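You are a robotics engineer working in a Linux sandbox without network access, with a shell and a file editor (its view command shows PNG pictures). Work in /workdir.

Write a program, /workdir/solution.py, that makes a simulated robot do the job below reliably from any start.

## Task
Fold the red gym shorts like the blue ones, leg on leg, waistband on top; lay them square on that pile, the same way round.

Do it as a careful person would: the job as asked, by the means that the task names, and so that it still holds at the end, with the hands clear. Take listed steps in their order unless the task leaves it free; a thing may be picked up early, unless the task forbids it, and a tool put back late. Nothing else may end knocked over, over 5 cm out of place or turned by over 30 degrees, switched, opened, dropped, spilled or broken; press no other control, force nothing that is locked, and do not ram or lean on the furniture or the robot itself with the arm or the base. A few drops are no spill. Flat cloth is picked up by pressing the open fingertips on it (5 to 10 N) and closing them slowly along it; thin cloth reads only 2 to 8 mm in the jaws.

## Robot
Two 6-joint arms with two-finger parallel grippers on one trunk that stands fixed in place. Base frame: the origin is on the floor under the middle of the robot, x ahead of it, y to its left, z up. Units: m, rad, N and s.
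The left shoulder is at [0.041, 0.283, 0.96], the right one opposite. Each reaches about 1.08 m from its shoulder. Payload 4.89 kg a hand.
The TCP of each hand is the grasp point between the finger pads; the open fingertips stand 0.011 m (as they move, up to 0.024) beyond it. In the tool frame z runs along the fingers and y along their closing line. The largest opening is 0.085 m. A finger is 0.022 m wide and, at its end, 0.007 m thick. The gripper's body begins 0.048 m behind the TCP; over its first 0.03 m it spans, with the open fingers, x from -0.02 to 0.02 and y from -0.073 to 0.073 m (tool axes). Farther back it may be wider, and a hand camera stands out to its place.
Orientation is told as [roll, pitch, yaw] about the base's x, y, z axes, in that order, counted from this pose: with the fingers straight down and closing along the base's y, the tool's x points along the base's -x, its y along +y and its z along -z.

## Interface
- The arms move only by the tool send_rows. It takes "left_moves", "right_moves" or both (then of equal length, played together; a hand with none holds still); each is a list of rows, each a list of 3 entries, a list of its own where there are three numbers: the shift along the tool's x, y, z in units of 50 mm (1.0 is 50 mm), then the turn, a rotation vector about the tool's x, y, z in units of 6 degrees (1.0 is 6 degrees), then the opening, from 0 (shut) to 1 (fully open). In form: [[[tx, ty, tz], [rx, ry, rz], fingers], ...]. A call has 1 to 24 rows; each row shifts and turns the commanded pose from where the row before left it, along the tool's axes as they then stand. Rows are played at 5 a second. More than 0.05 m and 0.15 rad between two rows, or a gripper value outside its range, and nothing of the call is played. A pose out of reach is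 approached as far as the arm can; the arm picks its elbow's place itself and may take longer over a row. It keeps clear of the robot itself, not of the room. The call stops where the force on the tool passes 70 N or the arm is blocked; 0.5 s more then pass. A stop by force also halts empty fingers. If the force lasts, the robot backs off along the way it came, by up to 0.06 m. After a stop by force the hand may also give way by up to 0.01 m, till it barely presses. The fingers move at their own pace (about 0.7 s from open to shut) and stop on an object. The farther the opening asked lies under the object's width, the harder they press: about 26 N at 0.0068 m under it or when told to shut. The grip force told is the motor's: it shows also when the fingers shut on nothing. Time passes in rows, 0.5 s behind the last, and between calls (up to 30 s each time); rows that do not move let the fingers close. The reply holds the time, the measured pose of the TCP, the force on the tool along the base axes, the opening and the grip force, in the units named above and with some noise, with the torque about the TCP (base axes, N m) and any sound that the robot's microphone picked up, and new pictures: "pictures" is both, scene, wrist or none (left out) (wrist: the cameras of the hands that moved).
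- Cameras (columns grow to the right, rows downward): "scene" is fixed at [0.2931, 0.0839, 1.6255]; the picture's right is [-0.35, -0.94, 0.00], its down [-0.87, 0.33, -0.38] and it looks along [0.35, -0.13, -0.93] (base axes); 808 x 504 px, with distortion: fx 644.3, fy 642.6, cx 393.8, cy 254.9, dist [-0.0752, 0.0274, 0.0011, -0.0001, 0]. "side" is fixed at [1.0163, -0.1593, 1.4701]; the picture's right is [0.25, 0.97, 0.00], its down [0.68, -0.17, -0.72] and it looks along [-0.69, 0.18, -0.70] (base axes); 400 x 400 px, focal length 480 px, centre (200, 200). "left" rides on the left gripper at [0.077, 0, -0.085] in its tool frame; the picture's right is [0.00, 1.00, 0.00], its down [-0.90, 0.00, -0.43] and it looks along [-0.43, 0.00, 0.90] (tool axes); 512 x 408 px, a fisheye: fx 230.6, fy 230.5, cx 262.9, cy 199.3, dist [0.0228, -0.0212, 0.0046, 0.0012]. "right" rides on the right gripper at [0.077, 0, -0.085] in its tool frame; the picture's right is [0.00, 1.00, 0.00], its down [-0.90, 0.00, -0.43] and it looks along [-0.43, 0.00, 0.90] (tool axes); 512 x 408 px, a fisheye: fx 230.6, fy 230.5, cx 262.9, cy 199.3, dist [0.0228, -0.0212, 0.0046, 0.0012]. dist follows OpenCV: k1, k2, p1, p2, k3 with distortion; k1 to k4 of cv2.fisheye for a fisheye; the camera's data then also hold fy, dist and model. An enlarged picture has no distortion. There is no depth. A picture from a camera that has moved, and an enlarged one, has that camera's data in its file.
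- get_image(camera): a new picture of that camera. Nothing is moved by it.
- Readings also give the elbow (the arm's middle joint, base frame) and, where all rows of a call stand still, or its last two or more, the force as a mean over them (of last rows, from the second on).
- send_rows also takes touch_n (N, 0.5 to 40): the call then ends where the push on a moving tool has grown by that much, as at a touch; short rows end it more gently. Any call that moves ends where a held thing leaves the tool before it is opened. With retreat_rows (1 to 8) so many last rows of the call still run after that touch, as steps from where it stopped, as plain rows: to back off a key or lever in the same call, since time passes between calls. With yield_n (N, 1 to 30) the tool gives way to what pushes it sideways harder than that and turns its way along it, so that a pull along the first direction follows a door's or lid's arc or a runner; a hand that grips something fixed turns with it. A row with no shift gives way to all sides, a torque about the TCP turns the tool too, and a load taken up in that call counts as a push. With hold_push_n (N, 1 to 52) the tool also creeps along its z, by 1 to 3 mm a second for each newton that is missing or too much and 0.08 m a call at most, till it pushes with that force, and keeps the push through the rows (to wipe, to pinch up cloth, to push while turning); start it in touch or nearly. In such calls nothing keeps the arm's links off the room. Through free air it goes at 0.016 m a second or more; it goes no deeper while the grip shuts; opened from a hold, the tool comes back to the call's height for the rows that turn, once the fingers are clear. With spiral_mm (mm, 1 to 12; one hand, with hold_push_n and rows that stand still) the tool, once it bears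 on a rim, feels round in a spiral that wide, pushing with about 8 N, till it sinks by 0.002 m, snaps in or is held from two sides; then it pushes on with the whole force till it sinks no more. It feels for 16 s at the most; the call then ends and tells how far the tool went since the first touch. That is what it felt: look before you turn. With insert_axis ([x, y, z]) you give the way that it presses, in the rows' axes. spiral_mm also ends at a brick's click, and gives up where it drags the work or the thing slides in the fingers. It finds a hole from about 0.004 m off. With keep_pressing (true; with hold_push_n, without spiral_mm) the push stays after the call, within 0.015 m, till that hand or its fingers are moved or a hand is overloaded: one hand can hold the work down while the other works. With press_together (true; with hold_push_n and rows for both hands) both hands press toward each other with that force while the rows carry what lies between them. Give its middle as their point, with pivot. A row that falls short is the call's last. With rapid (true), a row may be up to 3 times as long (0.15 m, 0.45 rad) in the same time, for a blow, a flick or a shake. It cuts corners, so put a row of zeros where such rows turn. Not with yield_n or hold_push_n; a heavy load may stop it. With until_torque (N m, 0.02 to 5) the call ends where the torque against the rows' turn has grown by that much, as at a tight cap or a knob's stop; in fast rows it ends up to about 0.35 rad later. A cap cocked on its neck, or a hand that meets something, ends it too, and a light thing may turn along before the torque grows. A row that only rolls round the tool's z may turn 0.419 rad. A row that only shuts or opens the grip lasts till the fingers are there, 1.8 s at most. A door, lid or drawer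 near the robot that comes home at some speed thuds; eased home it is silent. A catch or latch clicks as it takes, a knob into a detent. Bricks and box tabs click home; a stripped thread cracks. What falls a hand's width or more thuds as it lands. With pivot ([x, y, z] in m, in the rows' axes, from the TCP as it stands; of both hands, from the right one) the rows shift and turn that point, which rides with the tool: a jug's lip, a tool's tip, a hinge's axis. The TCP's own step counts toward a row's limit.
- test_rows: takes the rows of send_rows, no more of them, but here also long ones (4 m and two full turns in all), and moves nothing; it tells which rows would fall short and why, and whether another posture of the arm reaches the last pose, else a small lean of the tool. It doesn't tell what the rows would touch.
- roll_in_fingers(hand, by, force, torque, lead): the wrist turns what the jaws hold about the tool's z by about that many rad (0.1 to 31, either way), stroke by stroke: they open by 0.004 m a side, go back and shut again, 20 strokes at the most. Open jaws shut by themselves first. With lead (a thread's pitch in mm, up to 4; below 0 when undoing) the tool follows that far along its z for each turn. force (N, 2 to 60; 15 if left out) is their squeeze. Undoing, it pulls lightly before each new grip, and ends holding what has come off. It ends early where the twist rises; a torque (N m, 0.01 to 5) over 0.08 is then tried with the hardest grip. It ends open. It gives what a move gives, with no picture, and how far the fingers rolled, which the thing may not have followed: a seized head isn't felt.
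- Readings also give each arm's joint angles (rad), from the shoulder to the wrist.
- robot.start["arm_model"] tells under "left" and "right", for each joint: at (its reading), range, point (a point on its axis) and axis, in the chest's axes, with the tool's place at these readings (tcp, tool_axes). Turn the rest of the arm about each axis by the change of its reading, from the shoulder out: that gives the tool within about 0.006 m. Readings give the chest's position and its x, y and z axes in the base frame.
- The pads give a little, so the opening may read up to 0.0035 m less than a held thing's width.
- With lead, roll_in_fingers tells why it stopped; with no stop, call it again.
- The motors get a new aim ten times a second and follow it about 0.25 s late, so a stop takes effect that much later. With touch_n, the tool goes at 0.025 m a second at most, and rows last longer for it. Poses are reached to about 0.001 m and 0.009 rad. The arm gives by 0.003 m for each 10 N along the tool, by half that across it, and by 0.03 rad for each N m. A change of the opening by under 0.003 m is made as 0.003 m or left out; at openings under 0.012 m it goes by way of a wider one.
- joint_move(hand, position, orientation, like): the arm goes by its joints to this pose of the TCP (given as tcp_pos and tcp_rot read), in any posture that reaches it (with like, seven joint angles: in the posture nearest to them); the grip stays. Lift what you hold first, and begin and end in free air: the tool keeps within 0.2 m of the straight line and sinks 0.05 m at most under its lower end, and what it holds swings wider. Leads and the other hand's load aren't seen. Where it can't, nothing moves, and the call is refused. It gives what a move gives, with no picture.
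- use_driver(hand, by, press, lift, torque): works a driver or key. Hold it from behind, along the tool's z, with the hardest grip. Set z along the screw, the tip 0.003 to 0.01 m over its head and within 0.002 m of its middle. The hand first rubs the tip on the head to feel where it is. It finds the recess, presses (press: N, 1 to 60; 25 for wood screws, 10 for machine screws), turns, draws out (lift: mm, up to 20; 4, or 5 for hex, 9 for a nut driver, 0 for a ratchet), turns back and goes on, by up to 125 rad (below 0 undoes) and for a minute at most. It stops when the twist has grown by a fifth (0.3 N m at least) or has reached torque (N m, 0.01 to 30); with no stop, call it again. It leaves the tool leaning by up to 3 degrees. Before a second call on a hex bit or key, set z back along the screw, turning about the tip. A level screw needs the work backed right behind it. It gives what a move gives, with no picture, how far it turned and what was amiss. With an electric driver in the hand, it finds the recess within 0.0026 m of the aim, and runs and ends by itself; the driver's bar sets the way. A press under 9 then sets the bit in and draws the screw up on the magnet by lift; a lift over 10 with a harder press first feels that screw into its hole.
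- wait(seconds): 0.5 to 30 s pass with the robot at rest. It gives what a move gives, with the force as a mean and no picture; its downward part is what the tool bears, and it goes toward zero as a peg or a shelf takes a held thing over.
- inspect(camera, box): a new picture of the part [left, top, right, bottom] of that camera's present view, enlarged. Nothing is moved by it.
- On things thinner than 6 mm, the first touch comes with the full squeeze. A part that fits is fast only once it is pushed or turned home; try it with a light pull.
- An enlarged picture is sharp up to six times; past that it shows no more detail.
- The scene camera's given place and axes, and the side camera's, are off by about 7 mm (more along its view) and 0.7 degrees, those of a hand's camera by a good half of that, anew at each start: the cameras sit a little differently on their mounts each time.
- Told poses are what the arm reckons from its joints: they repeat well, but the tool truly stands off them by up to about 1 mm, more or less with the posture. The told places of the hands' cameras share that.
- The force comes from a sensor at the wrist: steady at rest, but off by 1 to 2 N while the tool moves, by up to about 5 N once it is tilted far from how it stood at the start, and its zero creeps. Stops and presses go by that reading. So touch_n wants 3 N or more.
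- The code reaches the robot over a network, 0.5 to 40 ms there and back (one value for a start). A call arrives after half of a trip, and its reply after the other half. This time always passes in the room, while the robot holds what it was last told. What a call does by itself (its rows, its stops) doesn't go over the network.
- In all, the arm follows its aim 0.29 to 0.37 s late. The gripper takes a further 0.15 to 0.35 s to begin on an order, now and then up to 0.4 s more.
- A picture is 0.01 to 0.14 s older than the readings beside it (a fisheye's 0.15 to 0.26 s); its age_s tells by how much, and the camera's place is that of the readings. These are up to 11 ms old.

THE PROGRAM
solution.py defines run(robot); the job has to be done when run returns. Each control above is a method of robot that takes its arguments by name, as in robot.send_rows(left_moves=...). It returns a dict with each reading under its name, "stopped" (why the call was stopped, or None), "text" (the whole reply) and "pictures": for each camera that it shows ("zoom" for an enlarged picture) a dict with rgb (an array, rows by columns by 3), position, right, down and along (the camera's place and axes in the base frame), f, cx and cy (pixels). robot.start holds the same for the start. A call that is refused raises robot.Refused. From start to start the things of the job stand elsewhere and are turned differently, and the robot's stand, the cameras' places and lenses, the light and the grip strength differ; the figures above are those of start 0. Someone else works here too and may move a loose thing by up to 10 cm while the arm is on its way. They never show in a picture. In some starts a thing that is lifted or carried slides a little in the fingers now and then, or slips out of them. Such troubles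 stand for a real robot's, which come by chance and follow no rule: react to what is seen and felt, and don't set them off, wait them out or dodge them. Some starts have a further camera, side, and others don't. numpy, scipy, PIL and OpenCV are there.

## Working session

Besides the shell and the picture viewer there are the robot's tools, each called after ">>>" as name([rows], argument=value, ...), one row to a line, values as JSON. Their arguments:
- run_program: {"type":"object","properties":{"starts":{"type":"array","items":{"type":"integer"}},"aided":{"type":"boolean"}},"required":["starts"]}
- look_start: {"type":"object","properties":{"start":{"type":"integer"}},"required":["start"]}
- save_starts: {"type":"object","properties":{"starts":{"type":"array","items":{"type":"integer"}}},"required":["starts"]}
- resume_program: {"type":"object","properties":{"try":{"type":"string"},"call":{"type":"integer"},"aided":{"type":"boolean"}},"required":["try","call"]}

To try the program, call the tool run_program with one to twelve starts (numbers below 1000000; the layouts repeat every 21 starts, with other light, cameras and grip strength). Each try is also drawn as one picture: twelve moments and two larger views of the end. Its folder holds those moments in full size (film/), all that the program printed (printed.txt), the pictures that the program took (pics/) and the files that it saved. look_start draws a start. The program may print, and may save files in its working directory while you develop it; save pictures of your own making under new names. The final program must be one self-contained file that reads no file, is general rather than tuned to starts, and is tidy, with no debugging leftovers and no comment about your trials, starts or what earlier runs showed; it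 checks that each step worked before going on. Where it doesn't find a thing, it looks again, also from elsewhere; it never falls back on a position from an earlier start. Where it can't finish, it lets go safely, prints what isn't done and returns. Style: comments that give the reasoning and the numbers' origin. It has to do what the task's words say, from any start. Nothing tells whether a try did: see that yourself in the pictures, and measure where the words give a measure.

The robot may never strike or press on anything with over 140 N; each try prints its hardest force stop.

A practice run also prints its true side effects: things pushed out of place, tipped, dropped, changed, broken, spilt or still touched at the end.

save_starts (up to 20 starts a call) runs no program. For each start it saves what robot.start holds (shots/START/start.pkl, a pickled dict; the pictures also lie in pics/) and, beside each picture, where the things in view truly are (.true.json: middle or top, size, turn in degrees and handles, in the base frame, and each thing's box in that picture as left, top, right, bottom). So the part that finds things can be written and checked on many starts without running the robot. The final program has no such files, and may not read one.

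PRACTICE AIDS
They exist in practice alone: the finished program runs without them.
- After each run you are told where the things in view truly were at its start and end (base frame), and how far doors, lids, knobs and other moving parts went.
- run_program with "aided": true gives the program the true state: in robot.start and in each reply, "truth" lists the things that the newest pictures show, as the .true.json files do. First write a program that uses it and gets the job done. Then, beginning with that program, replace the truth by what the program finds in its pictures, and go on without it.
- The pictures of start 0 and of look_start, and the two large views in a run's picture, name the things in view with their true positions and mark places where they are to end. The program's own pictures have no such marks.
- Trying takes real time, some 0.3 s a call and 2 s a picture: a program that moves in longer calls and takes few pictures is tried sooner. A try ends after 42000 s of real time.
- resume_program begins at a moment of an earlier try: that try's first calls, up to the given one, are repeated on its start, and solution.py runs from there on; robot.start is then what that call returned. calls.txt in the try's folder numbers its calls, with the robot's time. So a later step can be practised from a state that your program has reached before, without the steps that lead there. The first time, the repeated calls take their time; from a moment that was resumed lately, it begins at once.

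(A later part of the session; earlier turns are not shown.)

```bash
cd /workdir; cp final_v5.py solution.py; cat src/c_open.py | sed -n 1,340p
```

```text
# ---------------------------------------------------------------- where to work

HANG = 0.72  # the longest way through the cloth, corner to corner
DRAG = 0.03  # cloth is laid down this far short of its place and drawn on, which pulls it straight
# Lowered plumb, cloth buckles and tucks its lower edge in. So it is swung out first, as one spreads a
# tablecloth: the back stroke takes 0.4 s, near half the hanging shorts' period, and they land slanting.
SWING, SWING_SPEED, SWING_END = 0.27, 0.65, -0.41
UPSIDE_DOWN = np.array([(0, 0.3), (0, -0.3), (-0.43, -0.2), (-0.43, 0.2)])  # the shorts as laid by their hems
# The side seam bulges. Held at these two points, only 12 mm of it lie beyond the line between the hands.
SEAM_GRIPS = np.array([(-0.085, 0.217), (-0.41, 0.29)])
CROSS_GRIPS = np.array([(-FLAP, 0.02), (-FLAP, HIP - 0.02)])  # the ends of the cross fold
TAUT = 0.004  # the hands part by this much on lifting that fold, so that it does not sag
PULLS = (0.0, 0.08, 0.16, 0.24)  # how far the shorts may be drawn aside by that seam before it is folded over
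SLIDE_GRIPS = np.array([(-0.11, 0.11), (-0.36, 0.16)])  # the middles of the halved shorts' upper and lower part


class Planner:
    """Chooses places on the table where the cloth has room and both hands can do the next steps."""

    def __init__(self, bench):
        self.bench = bench

    def places(self, step, turns):
        points = self.bench.map.points()[::step, ::step].reshape(-1, 2)
        near = np.minimum(*(self.bench.spare(hand, points) for hand in HANDS)) > -0.3
        points = points[near & (self.bench.on_table(points) > 0.01)]
        return np.c_[np.repeat(points, turns, 0), np.tile(np.arange(turns) * 2 * np.pi / turns, len(points))]

    def grip_costs(self, places, stops, roughly=False):
        """The cost of taking two points of the cloth through stops of (points, height, slant): with
        the left hand at the first point, and with the right hand there."""
        costs = np.zeros((2, len(places)))
        for points, height, slant in stops:
            one, other = placed(points[0], places), placed(points[1], places)
            room = np.array([self.bench.duet(*pair, height, slant, roughly) for pair in ((one, other), (other, one))])
            costs += lack(room, 0.06) + 10 * lack(room, 0.01)
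        return costs

    def lying_cost(self, shape, places, pushed=None):
        room = self.bench.room(placed(np.vstack([shape, resampled(shape, 0.1)]), places), pushed).min(1)
        return lack(room, 0.07) + 10 * lack(room, 0.025)

    @staticmethod
    def best(places, cost):
        """The place of least cost; a rough cost first sorts out the hopeless ones."""
        places = places[np.argsort(cost(places, True))[:1500]]
        costs = cost(places, False)
        return places[np.argmin(costs)], costs.min()

    def trail(self, holder, taker, length):
        """Where one hand draws the hanging cloth out (from the origin along x), for the taker to reach its tail."""
        bench, places = self.bench, self.places(3, 36)
        tail, end = places[:, :2], placed((length, 0), places)
        cost = lack(bench.room(placed([(0, 0), (0.15, 0), (0.3, 0)], places)), 0.2).sum(1)
        cost += lack(bench.room(end), 0.18 if taker == holder else 0.1)
        cost += 20 * (lack(bench.spare(holder, tail, HANG, 1.0), 0.03) + lack(bench.spare(holder, end, 0.3), 0.03))
        cost += 5 * lack(bench.spare(taker, placed([(0, 0), (0.15, 0)], places)), 0.13).sum(1)
        cost += 0.001 * norm(tail - bench.body.pose(holder)[:2])
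        cost += sum(lack(SIDE[holder] * point[:, 1], -0.15) for point in (tail, end))  # clear of the resting arm
        if taker != holder:
            cost += 0.1 * lack(SIDE[holder] * np.sin(places[:, 2]), 0.5)
        return places[np.argmin(cost)]

    def spread(self, span, shape, later, pushed=None):
        """Where two hands that far apart lay the cloth down (moving along x, up to the origin), the
        sign of y on which the left hand is, and the cost."""
        ends = np.array([(0, span / 2), (0, -span / 2)])
        stops = [(ends + [SWING_END, 0], LENGTH + 0.05, 0.9), (ends - [0.15, 0], 0.12, 0.7), (ends, 0, 0.55)]

        def cost(places, roughly):
            landing = self.bench.off_tray(placed([(-LENGTH - 0.08, y) for y in (-0.25, 0, 0.25)], places), pushed)
            return (self.lying_cost(shape, places, pushed) + lack(landing.min(1), 0.0)
                    + self.grip_costs(places, stops, roughly).min(0) + later(places, roughly))

        place, least = self.best(self.places(3, 48), cost)
        print("spread plan", place.round(3), round(least, 4), "room", self.bench.room(placed(shape, place), pushed).min().round(3))  # DEV
        return place, (1, -1)[np.argmin(self.grip_costs(place[None], stops))], least

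    def by_corners(self, pushed=None):
        # Held by just any two corners, the shorts may trail behind either hand, and what falls over
        # the table's edge pulls the rest after it.
        flanks = [(x, y) for x in (0, -0.15, -0.3) for y in (-0.32, 0.32)]

        def later(places, roughly):
            brink = lack(self.bench.on_table(placed(flanks, places)), 0.09).sum(1)
            return brink + self.grip_costs(places, [([(-0.38, WAIST), (-0.38, -WAIST)], 0, 0.0)], roughly).min(0)

        return self.spread(0.58, UPSIDE_DOWN, later, pushed)

    def by_waist(self, pushed=None):
        def later(places, roughly):
            askew = np.abs(wrap(places[:, 2] - self.bench.pile[2]))
            return self.fold_costs(places, pushed, roughly).min((0, 1)) + 0.1 * lack(2.0, askew)

        return self.spread(2 * WAIST - 0.03, OPEN, later, pushed)

    def fold_costs(self, places, pushed=None, roughly=False):
        """The cost of folding the shorts leg on leg at these places, for each of PULLS and either
        order of the hands."""
        mirror, lay_at, costs = [1, self.bench.side], self.tray_for_laying(0.0), []
        seam = SEAM_GRIPS * mirror * [1, -1]
        first = self.grip_costs(places, [(seam, 0, 0.45)], roughly)
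        for pull in PULLS:
            pulled = np.c_[placed((0, -pull * self.bench.side), places), places[:, 2]]
            stops = [(seam, 0, 0.65), (seam * [1, 0], 0.25, 0.8), ((SEAM_GRIPS - [0, 0.04]) * mirror, 0, 0.5)]
            # What is amiss for the last step costs no more than sliding the halved shorts does.
            last = np.minimum(self.cross_cost(pulled, lay_at, lay_at, roughly), 0.003)
            lying = self.lying_cost(HALF * mirror, pulled, pushed)
            costs.append(first + self.grip_costs(pulled, stops, roughly) + 0.3 * lying + last + 0.01 * pull)
        return np.array(costs)

    @cached_property
    def tray_stops(self):
        """How far the tray may be pushed either way: on the table, and with a hand still able to get behind it."""
        bench, stops = self.bench, [0.0]
        for pushed in np.outer(np.arange(2, 50, 2) / 100, (1, -1)).ravel():
            home, there = bench.tray_middle(0.0), bench.tray_middle(pushed)
            corners = placed([(x, np.sign(pushed) * TRAY[1]) for x in (-0.11, 0.11)], np.r_[there, bench.pile[2]])
            if bench.on_table(corners).min() > 0 and bench.can_push(home, there) and bench.can_push(there, home):
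                stops.append(pushed)
        return np.array(stops)

    def tray_aside(self, cloth):
        """Where the tray stands while the shorts are opened: where it is, unless that cramps the work."""
        bench, later = self.bench, self.bench.tray_middle(self.tray_for_laying(0.0) + 0.001)
        stops = [at for at in self.tray_stops
                 if at == 0 or (abs(at) < 0.33 and bench.can_push(bench.tray_middle(at), later))]
        far = max(stops, key=lambda pushed: bench.off_tray(cloth.middle, pushed))
        costs = {at: self.by_waist(at)[2] + 0.5 * self.by_corners(at)[2] + 0.002 * (at != 0) + 0.005 * abs(at)
                 for at in {0.0, far / 2, far}}
        return min(costs, key=costs.get)

    def cross_hands(self):
        """The hands for the cross fold's ends at the crotch and at the side seam, as the pile lies."""
        crotch, seam = placed(CROSS_GRIPS * [1, self.bench.side], self.bench.pile)
        return HANDS if abs(skew_of({"left": crotch, "right": seam}) - angle_of(crotch)) < np.pi / 2 else HANDS[::-1]

    def tray_for_laying(self, wish, slant=0.7):
        """The tray's stop nearest to the wish at which both hands reach over the pile."""
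        bench, stops = self.bench, self.tray_stops
        piles = bench.pile + np.outer(stops - bench.pushed, np.r_[left_of(along(bench.pile[2])), 0])
        cost = 0.001 * np.abs(stops - wish)
        for hand, grip in zip(self.cross_hands(), CROSS_GRIPS * [1, bench.side]):
            for back, *pose in ((0.02, 0.05, slant), (FLAP + DRAG, FLAP + 0.07, 1.0)):
                cost += lack(bench.spare(hand, placed(grip + [back, 0], piles), *pose), 0.005)
        return stops[np.argmin(cost)]

    def cross_cost(self, places, pushed, lay_at, roughly):
        """The cost of taking the halved shorts up at these places, the tray being pushed on to lay_at first."""
        mirror = [1, self.bench.side]
        grips = self.grip_costs(places, [(CROSS_GRIPS * mirror, 0, 0.3)], roughly)[HANDS.index(self.cross_hands()[0])]
        return grips + np.maximum(*(self.lying_cost(HALF * mirror, places, stop) for stop in (pushed, lay_at)))

    def way_is_free(self, cloth, pushed, nudge=0.01):
        """Whether the tray can go there without more than nudging the shorts; if they lie on it, they go along."""
        bench = self.bench
        gaps = [bench.off_tray(cloth.outline, stop).min() for stop in np.linspace(bench.pushed, pushed, 10)]
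        return bench.off_tray(cloth.middle) < 0 or min(gaps) >= min(gaps[0], -nudge)

    def for_laying(self, cloth, now):
        """Where to slide the halved shorts (None: they can stay) and where to push the tray."""
        bench, grips, plans = self.bench, SLIDE_GRIPS * [1, self.bench.side], []
        easy, strained = self.tray_for_laying(0.0), self.tray_for_laying(0.0, 0.95)
        stops = {strained: 0.1 * abs(easy - strained), easy: 0.0, self.tray_for_laying(bench.pushed): 0.0}
        for lay_at in stops:
            def cost(places, roughly):
                slide = sum(self.grip_costs(at, [(grips, 0, 0.6)], roughly) for at in (now[None], places)).min(0)
                way = norm(placed(grips, places) - placed(grips, now)).mean(1)
                return self.cross_cost(places, bench.pushed, lay_at, roughly) + slide + 0.005 + 0.02 * way

            if self.way_is_free(cloth, lay_at):
                plans.append((None, self.cross_cost(now[None], bench.pushed, lay_at, False)[0], lay_at))
            plans.append((*self.best(self.places(3, 48), cost), lay_at))
        print("lay plans", [(p if p is None else p.round(2), float(round(c, 4)), float(a)) for p, c, a in plans])  # DEV
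        place, _, lay_at = min(plans, key=lambda plan: plan[1] + stops[plan[2]] + 0.003 * (plan[2] != 0))
        return place, lay_at


# ---------------------------------------------------------------- the job

ROUND = 400  # seconds from a heap to the pile, with some steps done twice
FUSS = 3 * ROUND  # for that long, a slight flaw is reason enough to begin again
PATIENCE = 7 * ROUND  # after that long the shorts are not shaken out anew


class Job:
    """Opens the shorts out, folds them leg on leg, then folds them across in the air and lays them
    on the pile. Each step is chosen from what the last one left on the table."""

    def __init__(self, robot):
        self.bench = Bench(robot)
        self.body, self.planner = self.bench.body, Planner(self.bench)
        self.cloth = None  # the red patch as last seen
        self.state = "heap"  # or what the last step made of it: "spread", "open", "halved", "done"
        self.place = None  # where that step left it
        self.aside = 0.0  # how far the tray is to be pushed while the shorts are opened
        self.setbacks = 0  # in a row
        self.count = Counter()  # how often a step has been done

    def do(self):
        heap = self.bench.survey()
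        for hand in HANDS:
            self.bench.calibrate(hand, heap.middle)
        self.bench.look_at_pile()
        self.aside = self.planner.tray_aside(self.look(heap.outline))
        while self.state != "done":
            if self.body.reading["t"] > PATIENCE + ROUND * (self.state != "heap"):
                raise Failed("the shorts would not come out neatly folded")
            try:
                print("STEP", self.state, self.body.reading["t"])  # DEV
                self.step()
                self.setbacks = 0
            except Setback as setback:
                print(f"Going back a step: {setback}.")
                self.setbacks += 1
                if self.setbacks > 1:
                    self.state = "heap"
                if not self.holders():
                    self.look(self.cloth.outline, 0.15)

    def step(self):
        if self.holders() or self.state == "heap":
            return self.shake_out()
        if self.state == "halved":
            return self.lay_on_pile()
        fit = Fit(self.cloth, OPEN)
        print("seen", fit.place.round(3), np.round([fit.cover, fit.mean, fit.worst], 3))  # DEV
        if fit.mean < 0.02:  # open shorts differ from their cut by 4 to 12 mm on average, doubled ones by 30 or more
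            return self.go_on_from_open(fit)
        # Spread by two corners they cover over half their area; less means that a leg is twisted.
        if self.state != "spread" or fit.cover < 0.52:
            return self.shake_out()
        waist = trailing_waist(self.cloth, self.place)
        if waist is not None:
            return self.spread_by_waist(waist)
        self.count["tail"] += 1
        return self.spread_by_tail() if self.count["tail"] % 4 else self.shake_out()

    def go_on_from_open(self, fit):
        """Fold the shorts if they lie smooth. Else hang them again, by the waist and by the legs in turn,
        and always by the legs if the waist is turned in (its corners are rounded by 0.02 m anyway).
        A pleat that outlasts four hangings by the waist is shaken out, or put up with if time is short."""
        within = 0.033 + 0.005 * max(self.count["waist"] - 1, 0)
        turned_in = -self.cloth.inside(fit.at(np.linspace((0, -WAIST), (0, WAIST), 9))).min()
        print("waist", turned_in.round(3))  # DEV
        hung_twice = self.state == "open" and self.count["waist"] % 2 == 0
        if turned_in > within or (hung_twice and fit.worst > within):
            if self.count["waist"] >= 4 and self.has_time():
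                self.count["waist"] = 0
                return self.shake_out()
            return self.spread_by_corners(*(fit.corner((-LENGTH, y * HEM), (-1, y)) for y in (1, -1)))
        if self.state != "open" or fit.worst > within:
            return self.spread_by_waist([fit.corner((0, y * WAIST), (1, 0.7 * y)) for y in (-1, 1)])
        self.count["waist"] = 0
        return self.fold_legs(fit)

    def has_time(self):
        return self.body.reading["t"] < FUSS

    def holders(self):
        return [hand for hand in HANDS if self.body.holds(hand)]

    def look(self, points, margin=0.05, height=0.004):
        self.cloth = self.bench.find(TopView.red, points, margin, height)
        return self.cloth

    # ---- holding and carrying

    def take(self, tries, turn=None, **manner):
        """Pinch the cloth. Each try is an opening and, for each hand, a point and a closing angle;
        only hands that have missed so far make the next try."""
        for opening, grips in tries:
            grips = {hand: grip for hand, grip in grips.items() if not self.body.holds(hand)}
            points, closing = ({hand: grip[k] for hand, grip in grips.items()} for k in (0, 1))
            if all(map(self.pinchable, points.values())):
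                if self.bench.pinch(self.bench.stance(points, closing, turn), opening, **manner):
                    return
        holding = [hand for hand in tries[0][1] if self.body.holds(hand)]
        if holding:
            self.bench.let_go(holding)
        raise Setback("the fingers did not get hold of the cloth")

    def pinchable(self, points):
        """Whether both fingertips would stand on the table or on the pile, and not astride the tray's rim."""
        return (self.bench.on_table(points) > 0.012) & (np.abs(self.bench.off_tray(points) + 0.01) > 0.035)

    def corner_tries(self, corners):
        """Closing along each corner's bisector, then wider, then wider and across it."""
        inward = {hand: self.cloth.inward(corner) for hand, corner in corners.items()}
        return [(opening, {hand: (corner + (opening / 2 + 0.012) * inward[hand], angle_of(inward[hand]) + turn)
                           for hand, corner in corners.items()})
                for opening, turn in ((PINCH_OPENING, 0.0), (0.06, 0.0), (0.06, np.pi / 2))]

    def carry(self, *stops, **options):
        """Move the hands that hold the cloth through these stops, and make sure they still hold it."""
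        self.state, ways = "heap", {hand: [stop[hand] for stop in stops] for hand in stops[0]}
        if self.bench.clash(ways):
            P = self.body.trace(ways); print("CLASH", [x.name for x in __import__("traceback").extract_stack()[-4:]], *[p[::6].round(2) for p in P.values()], len(P) == 2 and self.body.gap(**P)[::6].round(3))  # DEV
            raise Setback("the arms are in each other's way")
        self.body.move(ways, **options)
        if not all(self.body.holds(hand) for hand in ways):
            raise Setback("the cloth slipped out of the fingers")
        if "touch_n" not in options and not self.bench.arrived(stops[-1]):
            raise Setback("the hands did not get to their goal")

    @staticmethod
    def abreast(place, side, span, x):
        return {hand: placed((x, side * SIDE[hand] * span / 2), place) for hand in HANDS}

    def over(self, points, height, lean=(0.0, 0.0)):
        """Both hands' poses over these points, turned as the line between them turns."""
        now = {hand: self.body.pose(hand) for hand in HANDS}
        turn = skew_of(points) - skew_of(now)
        return {hand: pose_at(points[hand], self.bench.top + height, now[hand][3] + turn, lean) for hand in HANDS}

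    def wrist_turns(self, start, end):
        """How far each wrist rolls while the hands carry the cloth from one pair of points to the other."""
        turn = skew_of(end) - skew_of(start)
        return {hand: turn + arm.swivel(start[hand]) - arm.swivel(end[hand]) for hand, arm in self.body.arm.items()}

    def span(self):
        return norm(self.body.pose("left")[:3] - self.body.pose("right")[:3])

    def hang(self, end, height):
        """Lift the cloth and bring the hands over these points. The line between them turns on the
        way without going slack."""
        now, stops = {hand: self.body.pose(hand)[:2] for hand in HANDS}, []
        for share in np.linspace(0, 1, 7):
            middle = (1 - share) * sum(now.values()) / 2 + share * sum(end.values()) / 2
            skew = (1 - share) * skew_of(now) + share * skew_of(end)
            half = norm(end["left"] - end["right"]) / 2 * along(np.pi / 2 + skew)
            stops.append(self.over({hand: middle + SIDE[hand] * half for hand in HANDS}, height))
        self.carry(*stops, settle=2)

    # ---- opening the shorts out

    def spread(self, place, side, widest, shape):
        """Hang the cloth between both hands, pull it taut, swing it out and lay it on the table."""
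```

```bash
cd /workdir; cat src/c_open.py | sed -n 340,660p; cat src/d_run.py src/0_head.py
```

```text
        """Hang the cloth between both hands, pull it taut, swing it out and lay it on the table."""
        start, height = SWING_END + SWING, 0.07 - shape[:, 0].min()
        self.hang(self.abreast(place, side, self.span(), start), height)
        # 5 N is twice the shorts' weight: enough to straighten the edge between the hands.
        self.carry(self.over(self.abreast(place, side, max(widest, self.span()), start), height), touch_n=5)
        print("span", self.span().round(3))  # DEV
        swing = ((start - 0.03, height), (SWING_END, height), (SWING_END, height - 0.06), (-0.125, 0.09))
        draw = ((-0.06, 0.035), (-0.02, 0.013))  # slowly, or the cloth slides on and wrinkles when the hands stop
        span = 0.98 * self.span()
        for way, speed in ((swing, SWING_SPEED), (draw, 0.15)):
            self.carry(*(self.over(self.abreast(place, side, span, x), z) for x, z in way), speed=speed)
        self.bench.let_go(HANDS)
        self.look(placed(shape, place))
        self.place = place

    def loose_corners(self, hand):
        """The cloth's corners that this hand can pinch, sharpest first."""
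        corners = [point for point, _ in self.cloth.corners(widest=3.1)
                   if self.pinchable(point + 0.032 * self.cloth.inward(point)) and self.bench.spare(hand, point) > -0.02]
        if not corners:
            raise Setback("no corner of the shorts is within reach")
        return np.array(corners)

    def way_up(self, hand, spot):
        """Clears the way for one hand and returns it: up first, so that nothing is dragged, then over that spot."""
        bench, start, rest = self.bench, self.body.pose(hand), {OTHER[hand]: self.bench.rest(OTHER[hand])}
        if not bench.arrived(rest):
            bench.travel(rest)
        return [pose_at(start, max(start[2], bench.top + 0.4), start[3]), pose_at(spot, bench.top + HANG, start[3])]

    def trail(self, holder, taker):
        """Hang the cloth from one hand and draw it out on the table, so that the corner that hung
        lowest lies bare at the far end; the taker pinches that corner."""
        bench, (length, low) = self.bench, (0.55, 0.09) if taker == holder else (0.46, 0.3)
        place, yaw = self.planner.trail(holder, taker, length), self.body.pose(holder)[3]
        self.carry(*({holder: pose} for pose in self.way_up(holder, placed((SWING, 0), place))), settle=2)
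        self.carry(*({holder: pose_at(placed((x, 0), place), bench.top + height, yaw)}
                     for x, height in ((0, HANG), (0, HANG - 0.06), (length, low))), speed=SWING_SPEED)
        if taker == holder:
            bench.let_go([holder])
        view = bench.view(placed([(0, 0), (0.2, 0)], place), 0.14)
        tip = Patch(view, view.red())
        if tip.area < 0.005:
            raise Setback("the shorts' loose end is not to be seen")
        self.cloth = tip
        corners = self.loose_corners(taker)
        self.take(self.corner_tries({taker: corners[np.argmin(unplaced(corners, place)[:, 0])]}))

    def put_down(self):
        """Lower whatever is held onto the free table and let it go."""
        bench, holders = self.bench, self.holders()
        if not holders:
            return
        spots = {hand: self.planner.trail(hand, hand, 0.0)[:2] for hand in holders}
        hand, spot = max(spots.items(), key=lambda choice: bench.room(choice[1]))
        bench.let_go([OTHER[hand]])
        way = self.way_up(hand, spot)
        self.body.move({hand: way}, settle=4)
        self.body.move({hand: [raised(way[-1], HOVER - HANG)]})
        bench.let_go([hand])
        self.look(spot, 0.35)

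    def shake_out(self):
        """Whatever point the shorts hang from, a corner hangs lowest. Taking the lowest point twice
        gives two far corners, between which the shorts fall open."""
        if len(self.holders()) == 2 or self.setbacks > 1:
            self.put_down()
        if self.holders():
            hand = self.holders()[0]
            self.bench.let_go([OTHER[hand]])
        else:
            cramped = abs(self.bench.pushed - self.aside) > 0.03
            if cramped and self.setbacks < 2 and self.planner.way_is_free(self.cloth, self.aside):
                self.move_tray(self.aside)
            hand = self.bench.nearest_hand(self.cloth.middle)
            corners = self.loose_corners(hand)
            self.take(self.corner_tries({hand: corners[self.setbacks % len(corners)]}))
            self.trail(hand, hand)
        self.trail(hand, OTHER[hand])
        self.spread(*self.planner.by_corners()[:2], 0.66, UPSIDE_DOWN)
        self.state = "spread"

    def spread_by_corners(self, one, other):
        hands, room = self.bench.share(one, other)
        if room < -0.01:
            return self.shake_out()
        place, side, _ = self.planner.by_corners()
        corners = dict(zip(hands, (one, other)))
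        self.take(self.corner_tries(corners), self.wrist_turns(corners, self.abreast(place, side, 0.58, 0)))
        self.spread(place, side, 0.66, UPSIDE_DOWN)
        self.state = "spread"

    def spread_by_tail(self):
        """Shorts that were held by a waist corner and a hem corner trail the other hem corner, nearer
        to the waist. That one and the farther held corner are the two hems, below which the waist hangs free."""
        outline = self.cloth.outline
        own = unplaced(outline, self.place)
        tail = outline[np.argmin(own[:, 0])]
        held = [outline[np.argmax(own @ (0.5, side))] for side in (1, -1)]
        self.spread_by_corners(tail, max(held, key=lambda corner: norm(corner - tail)))

    def spread_by_waist(self, ends):
        hands, room = self.bench.share(*ends)
        if room < -0.01:
            return self.shake_out()
        place, side, _ = self.planner.by_waist()
        corners, band = dict(zip(hands, ends)), unit(ends[1] - ends[0])
        down = left_of(band)  # the outline runs anticlockwise
        # Closing across the band pleats it lengthwise, which springs open again and leaves the corners square.
        tries = [(opening, {hand: (end + inset * way * band + (opening / 2 + 0.005) * down, angle_of(down))
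                            for hand, end, way in zip(hands, ends, (1, -1))})
                 for opening, inset in ((0.036, 0.015), (0.05, 0.022), (0.06, 0.035))]
        self.take(tries, self.wrist_turns(corners, self.abreast(place, side, 2 * WAIST, 0)))
        self.spread(place, side, 2 * WAIST, OPEN)
        self.state = "open"
        self.count["waist"] += 1

    # ---- folding

    def fold_legs(self, fit):
        """Carry one side seam over onto the other. The hands rise and sink as far as they go across,
        so the cloth hangs plumb from them; at the top they look where the lower leg now lies."""
        bench, mirror = self.bench, np.array([1, self.bench.side])
        over = fit.way((0, bench.side))
        edges = [fit.edge(grip * mirror * [1, -1], (0, -bench.side)) for grip in SEAM_GRIPS]
        costs = self.planner.fold_costs(fit.place[None])[..., 0]
        pull, hands = PULLS[np.argmin(costs) // 2], (HANDS, HANDS[::-1])[np.argmin(costs) % 2]
        # Shut in one row, with one finger outside the seam, the jaws gather a pleat thin enough to spring open.
        self.take([(PINCH_OPENING, {hand: (edge + inset * over, angle_of(over)) for hand, edge in zip(hands, edges)})
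                   for inset in (0.012, 0.022)], pace=PINCH_OPENING)
        place, poses = fit.place - np.r_[pull * over, 0], np.array([self.body.pose(hand) for hand in hands])
        grips = unplaced(poses[:, :2], fit.place)
        # A pull ends short by what the pleats have taken up, and with the hem ahead by as much as the legs splay.
        lead = np.r_[0.03 * over, 0.18 * bench.side] * (pull > 0)
        starts, tops, widths = placed(grips, place + lead), placed(grips * [1, 0], place), np.abs(grips[:, 1])

        def stop(points, heights, slant=0.0, turn=0.0):
            return {hand: pose_at(point, bench.top + height, pose[3] + turn, -slant * along(angle_of(over) + turn))
                    for hand, point, height, pose in zip(hands, points, np.broadcast_to(heights, 2), poses)}

        drawn = [stop(poses[:, :2] - 0.01 * over, 0.02), stop(starts, 0.035, turn=lead[2])] if pull else []
        self.carry(*drawn, stop((starts + tops) / 2, 0.62 * widths), stop(tops, widths - 0.015), speed=0.2, settle=1)
        # Let go, the edge in the jaws falls forward, and the loose hem farther than the waist.
        ends = self.lower_seam(fit, place, hands) - np.outer((0.021, 0.031), over)
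        turn = wrap(angle_of(ends[1] - ends[0]) - angle_of(grips[1] - grips[0]) - place[2])
        ends = placed(grips - grips[0], np.r_[ends[0], place[2] + turn])
        for slant in (0.7, 0.45, 0.2, 0.0):  # the fingers end up pointing back along the cloth, if the other arm allows
            stops = [stop((tops + ends) / 2, 0.52 * widths, 0.8 * slant, turn / 2), stop(ends, 0.025, slant, turn)]
            if not bench.clash({hand: [stop[hand] for stop in stops] for hand in HANDS}):
                break
        print("fold", hands, pull, slant, starts.round(2).tolist(), (unplaced(ends, place) * mirror - SEAM_GRIPS + [0, 0.02]).round(3).tolist())  # DEV
        self.carry(*stops, speed=0.2)
        bench.let_go(HANDS)
        half = Fit(self.look(placed(HALF * mirror, place), 0.07, 0.008), HALF * mirror, place + [0, 0, turn])
        print("seen half", half.place.round(3), np.round([half.cover, half.mean, half.worst, half.creased()], 3))  # DEV
        self.count["legs"] += 1
        # Each 0.01 m by which one seam misses the other adds 2 % to the area that they cover.
        if half.worst > 0.025 + 0.005 * self.count["legs"] or half.cover > 1.04 + 0.015 * self.count["legs"]:
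            raise Setback("the legs do not lie on each other")
        if half.creased() > 0.03 + 0.015 * self.count["legs"]:  # the upper leg's edge alone makes up to 0.03
            raise Setback("the upper leg does not lie smooth")
        self.state, self.place = "halved", half.place

    def lower_seam(self, fit, place, hands):
        """The spots of the lower leg's seam that match those in the hands. That half of the shorts is
        expected at this place, but may have shifted and turned."""
        bench, mirror = self.bench, np.array([1, self.bench.side])
        grid = Grid(placed((-LENGTH / 2, bench.side * HIP), place), 0.35, 0.002)
        views = [TopView(bench.picture(hand), grid, bench.top + 0.004) for hand in hands]
        rim = np.vstack([view.red_rim() for view in views])
        rim = rim[bench.side * unplaced(rim, place)[:, 1] > 0.09]  # farther in, the hanging half may be in front

        def gaps(at):
            return np.clip(self.cloth.inside(fit.at(unplaced(rim, at))), -0.025, 0.025)

        if len(rim) > 100:  # a rough search comes first, as the seam alone would fit at several places
            steps = np.linspace(-1, 1, 9)
            near = place + np.stack(np.meshgrid(0.1 * steps, 0.1 * steps, 0.24 * steps), -1).reshape(-1, 3)
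            place = min(near, key=lambda at: np.abs(gaps(at)).mean())
            place = least_squares(gaps, place, loss="soft_l1", f_scale=0.003, x_scale=(1, 1, 4)).x

        def overhang(views, place, point, outward):
            found = (view.overhang(placed(point, place), placed(outward, place * [0, 0, 1])) for view in views)
            return next((far for far in found if far is not None and abs(far) < 0.04), 0.0)

        grips, band = SEAM_GRIPS * mirror, np.array([0, WAIST - 0.05]) * mirror
        across = [overhang(views[::order], place, grip, (0, bench.side)) for order, grip in zip((1, -1), grips)]
        up = overhang(views, place, band, (1, 0)) - overhang([self.cloth.view], fit.place, band * [1, -1], (1, 0))
        print("lower", place.round(3), np.round(across, 3), round(up, 3), len(rim))  # DEV
        return placed(grips + np.c_[(up, up), across] * mirror, place)

    def slide(self, start, end):
        """Slide the halved shorts over the table as they lie: the fingertips grip cloth better than the table does."""
        shape, grips = HALF * [1, self.bench.side], SLIDE_GRIPS * [1, self.bench.side]
        end = np.r_[end[:2], start[2] + wrap(end[2] - start[2])]
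        places = np.linspace(start, end, 6)
        hands = (HANDS, HANDS[::-1])[np.argmin(self.planner.grip_costs(places, [(grips, 0, 0.6)]).sum(1))]
        paths = {}
        for hand, grip in zip(hands, grips):
            yaw = self.body.wound(hand, placed(grip, places[3]), places[3, 2], np.pi) - places[3, 2]
            paths[hand] = [pose_at(placed(grip, place), self.bench.top, yaw + place[2]) for place in places]
        self.state = "heap"
        if not self.bench.rub(paths, 5):
            raise Setback("the halved shorts could not be slid")
        half = Fit(self.look(placed(shape, end), height=0.008), shape, end)
        print("slid", half.place.round(3), np.round([half.cover, half.mean, half.worst], 3))  # DEV
        if half.worst > 0.035 + 0.005 * self.count["legs"]:
            raise Setback("sliding has rumpled the halved shorts")
        self.state, self.place = "halved", half.place

    def move_tray(self, pushed):
        """Push the tray, and see by what lies on it how far it went."""
        bench = self.bench
        covered = bench.off_tray(self.cloth.middle) < 0
        if not covered:
            bench.look_at_pile()
        pile, before, cloth = bench.pile, bench.pushed, self.cloth
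        bench.push_tray(pushed)
        if covered:
            self.look(cloth.outline + (bench.pile - pile)[:2], height=ON_PILE)
            bench.pile = pile + np.r_[self.cloth.middle - cloth.middle, 0]
        else:
            bench.look_at_pile()
            self.look(cloth.outline)
        bench.pushed = before + unplaced(bench.pile[:2], pile)[1]

    def bring_together(self):
        """Get both the halved shorts and the pile within reach of both hands."""
        for nudge in (0.01, 0.018, 0.03):  # a slide may fall short, and a small table may have no better place
            place, lay_at = self.planner.for_laying(self.cloth, self.place)
            if place is not None:
                self.slide(self.place, place)
            if abs(lay_at - self.bench.pushed) < 0.022:
                return self.bench.look_at_pile()
            if self.planner.way_is_free(self.cloth, lay_at, nudge):
                return self.move_tray(lay_at)
        raise Setback("the shorts lie in the tray's way")

    def lay_on_pile(self):
        """Lift the halved shorts by both ends of the cross fold, so that they fold by their own weight,
        and lay them on the pile with the legs leading: those end underneath, the waistband on top."""
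        bench, mirror = self.bench, np.array([1, self.bench.side])
        self.bring_together()
        half = Fit(self.cloth, HALF * mirror, self.place)
        outward, up = half.way((0, bench.side)), half.way((1, 0))
        # Hanging legs draw inward a little; a fold that runs 8 mm askew swings them out again.
        crotch = half.edge((0.03 - FLAP, 0), (0, -bench.side)) - 0.022 * up
        seam = half.edge((-FLAP, bench.side * HIP), (0, bench.side))
        hands = self.planner.cross_hands()
        # The lower leg's pleat lies inside the upper one's, so it takes a wide pinch to get it between the pads.
        tries = [(opening, {hand: (edge + inset * way * outward, half.place[2])
                            for hand, edge, way in zip(hands, (crotch, seam), (1, -1))})
                 for opening, inset in ((0.07, 0.025), (FULL_OPENING, 0.035))]
        # The cloth comes to rest 2 mm nearer to the waist and 3 mm nearer to the side seam than it is aimed.
        aim = np.array([-FLAP - 0.002, (HIP + TAUT) / 2 - 0.003])
        place = np.r_[placed(aim * mirror, bench.pile), bench.pile[2] + np.pi]
        side = bench.side * SIDE[hands[0]]
        turn = self.wrist_turns(dict(zip(hands, (crotch, seam))), self.abreast(place, side, HIP, 0))
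        self.take(tries, turn, force=10, layers=4)
        span = self.span() + TAUT
        self.hang(self.abreast(place, side, span, -FLAP - DRAG), PILE_HEIGHT + FLAP + 0.02)
        # The hands go forward as far as they sink, and tip the pleat in their jaws forward, the way it is to fall.
        way = ((0.06 - FLAP, FLAP - 0.09, 0.0), (-0.07, 0.04, 0.4), (-0.03, 0.022, 0.6))
        self.carry(*(self.over(self.abreast(place, side, span, x), PILE_HEIGHT + height, -slant * along(place[2]))
                     for x, height, slant in way), speed=0.2)
        bench.let_go(HANDS)
        self.count["pile"] += 1
        self.check_pile(0.009 / self.count["pile"])  # a margin for the measure's own error, less with each new try
        self.state = "done"

    def check_pile(self, margin):
        """Make sure that the red shorts' edges and size are within 0.025 m of the pile's, that nothing
        sticks out by 0.015 m, that no corner is missing, and that the pile is still under them."""
        bench, mirror = self.bench, np.array([1, self.bench.side])
        cloth = self.look(placed(FOLDED * mirror, bench.pile), height=ON_PILE)
        own = unplaced(cloth.outline, bench.pile) * mirror
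        # The blue shorts measure 0.317 by 0.278 m, which is 6 mm more all round than their outline shows.
        beyond = np.r_[FOLDED.min(0) - own.min(0), own.max(0) - FOLDED.max(0)] - 0.006
        larger = beyond[:2] + beyond[2:]
        fit = Fit(cloth, FOLDED * mirror, bench.pile)
        print("RES beyond fold,crotch,waist,seam", (beyond + 0.006).round(3), "turn", round(fit.place[2] - bench.pile[2], 3), np.round([fit.cover, fit.mean, fit.worst, fit.creased()], 3), self.pile_shows())  # DEV
        askew = FLAP * abs(fit.place[2] - bench.pile[2])
        off = max(-beyond.min(), np.abs(larger).max(), askew, fit.worst - 0.017)  # soft corners are rounded by that much
        if off > 0.025 - margin or beyond.max() > 0.015 - margin / 3 or self.pile_shows():
            raise Setback("the shorts do not lie square on the pile")
        # Inside those four edges, a hem may still reach into the notch beside the waistband.
        jut = bench.off_pile(cloth.outline).max()
        if jut > 0.015 and self.has_time():
            self.count.clear()  # so that the next round's checks are as strict as the first one's
            raise Setback(f"part of the shorts sticks out by {1000 * jut:.0f} mm")
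        print(f"The shorts lie folded on the pile, each edge within {1000 * np.abs(beyond).max():.0f} mm of the pile's; "
              f"they reach at most {1000 * jut:.0f} mm past the blue outline.")

    def pile_shows(self):
        """Whether blue is seen on the table more than 0.025 m beside the red shorts."""
        cloth = self.cloth
        beside = (-0.1 < cloth.depth) & (cloth.depth < -0.025)
        beside &= self.bench.on_table(cloth.grid.points()) > 0.03  # drawn at the pile's height, its edge comes that near
        return (cloth.view.blue() & beside).sum() * cloth.grid.cell ** 2 > 0.001

    def tidy_up(self):
        """Leave the hands empty and clear, and the tray where it stood."""
        bench = self.bench
        for _ in range(3):
            try:
                self.put_down()
                if abs(bench.pushed) > 0.015:
                    self.move_tray(0.0)
            except (Setback, Failed) as trouble:
                print(f"While tidying up: {trouble}.")
        if abs(bench.pushed) > 0.04:
            print("Not done: the tray is not back where it stood.")
        if self.state == "done" and self.pile_shows():
            print("Not done: the shorts have shifted on the pile.")
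        self.body.opening.update(dict.fromkeys(HANDS, FULL_OPENING))
        bench.travel({hand: bench.rest(hand) for hand in HANDS})


def run(robot):
    job = Job(robot)
    try:
        job.do()
    except (Failed, Setback) as trouble:
        print(f"Not done: the red shorts do not lie folded on the pile, as {trouble}.")
    finally:
        job.tidy_up()
"""Folds the red gym shorts like the blue ones and lays them square on that pile.

1. The hands' cameras find the table, the pile and the crumpled shorts; a touch gives the table's height.
2. The shorts are opened out by their own weight: hung by far corners, then by the hems, then by the waist.
3. One side seam is carried over onto the other: leg on leg.
4. Lifted by the ends of the cross fold, they double up in the air and are laid on the pile, waistband on top.

The cloth is looked at after every step, and a step that did not work is done again. Where the tray
cramps the work, or one hand cannot reach it, it is slid along the table and afterwards slid back.
Lengths are in m, angles in rad and forces in N.
"""
```

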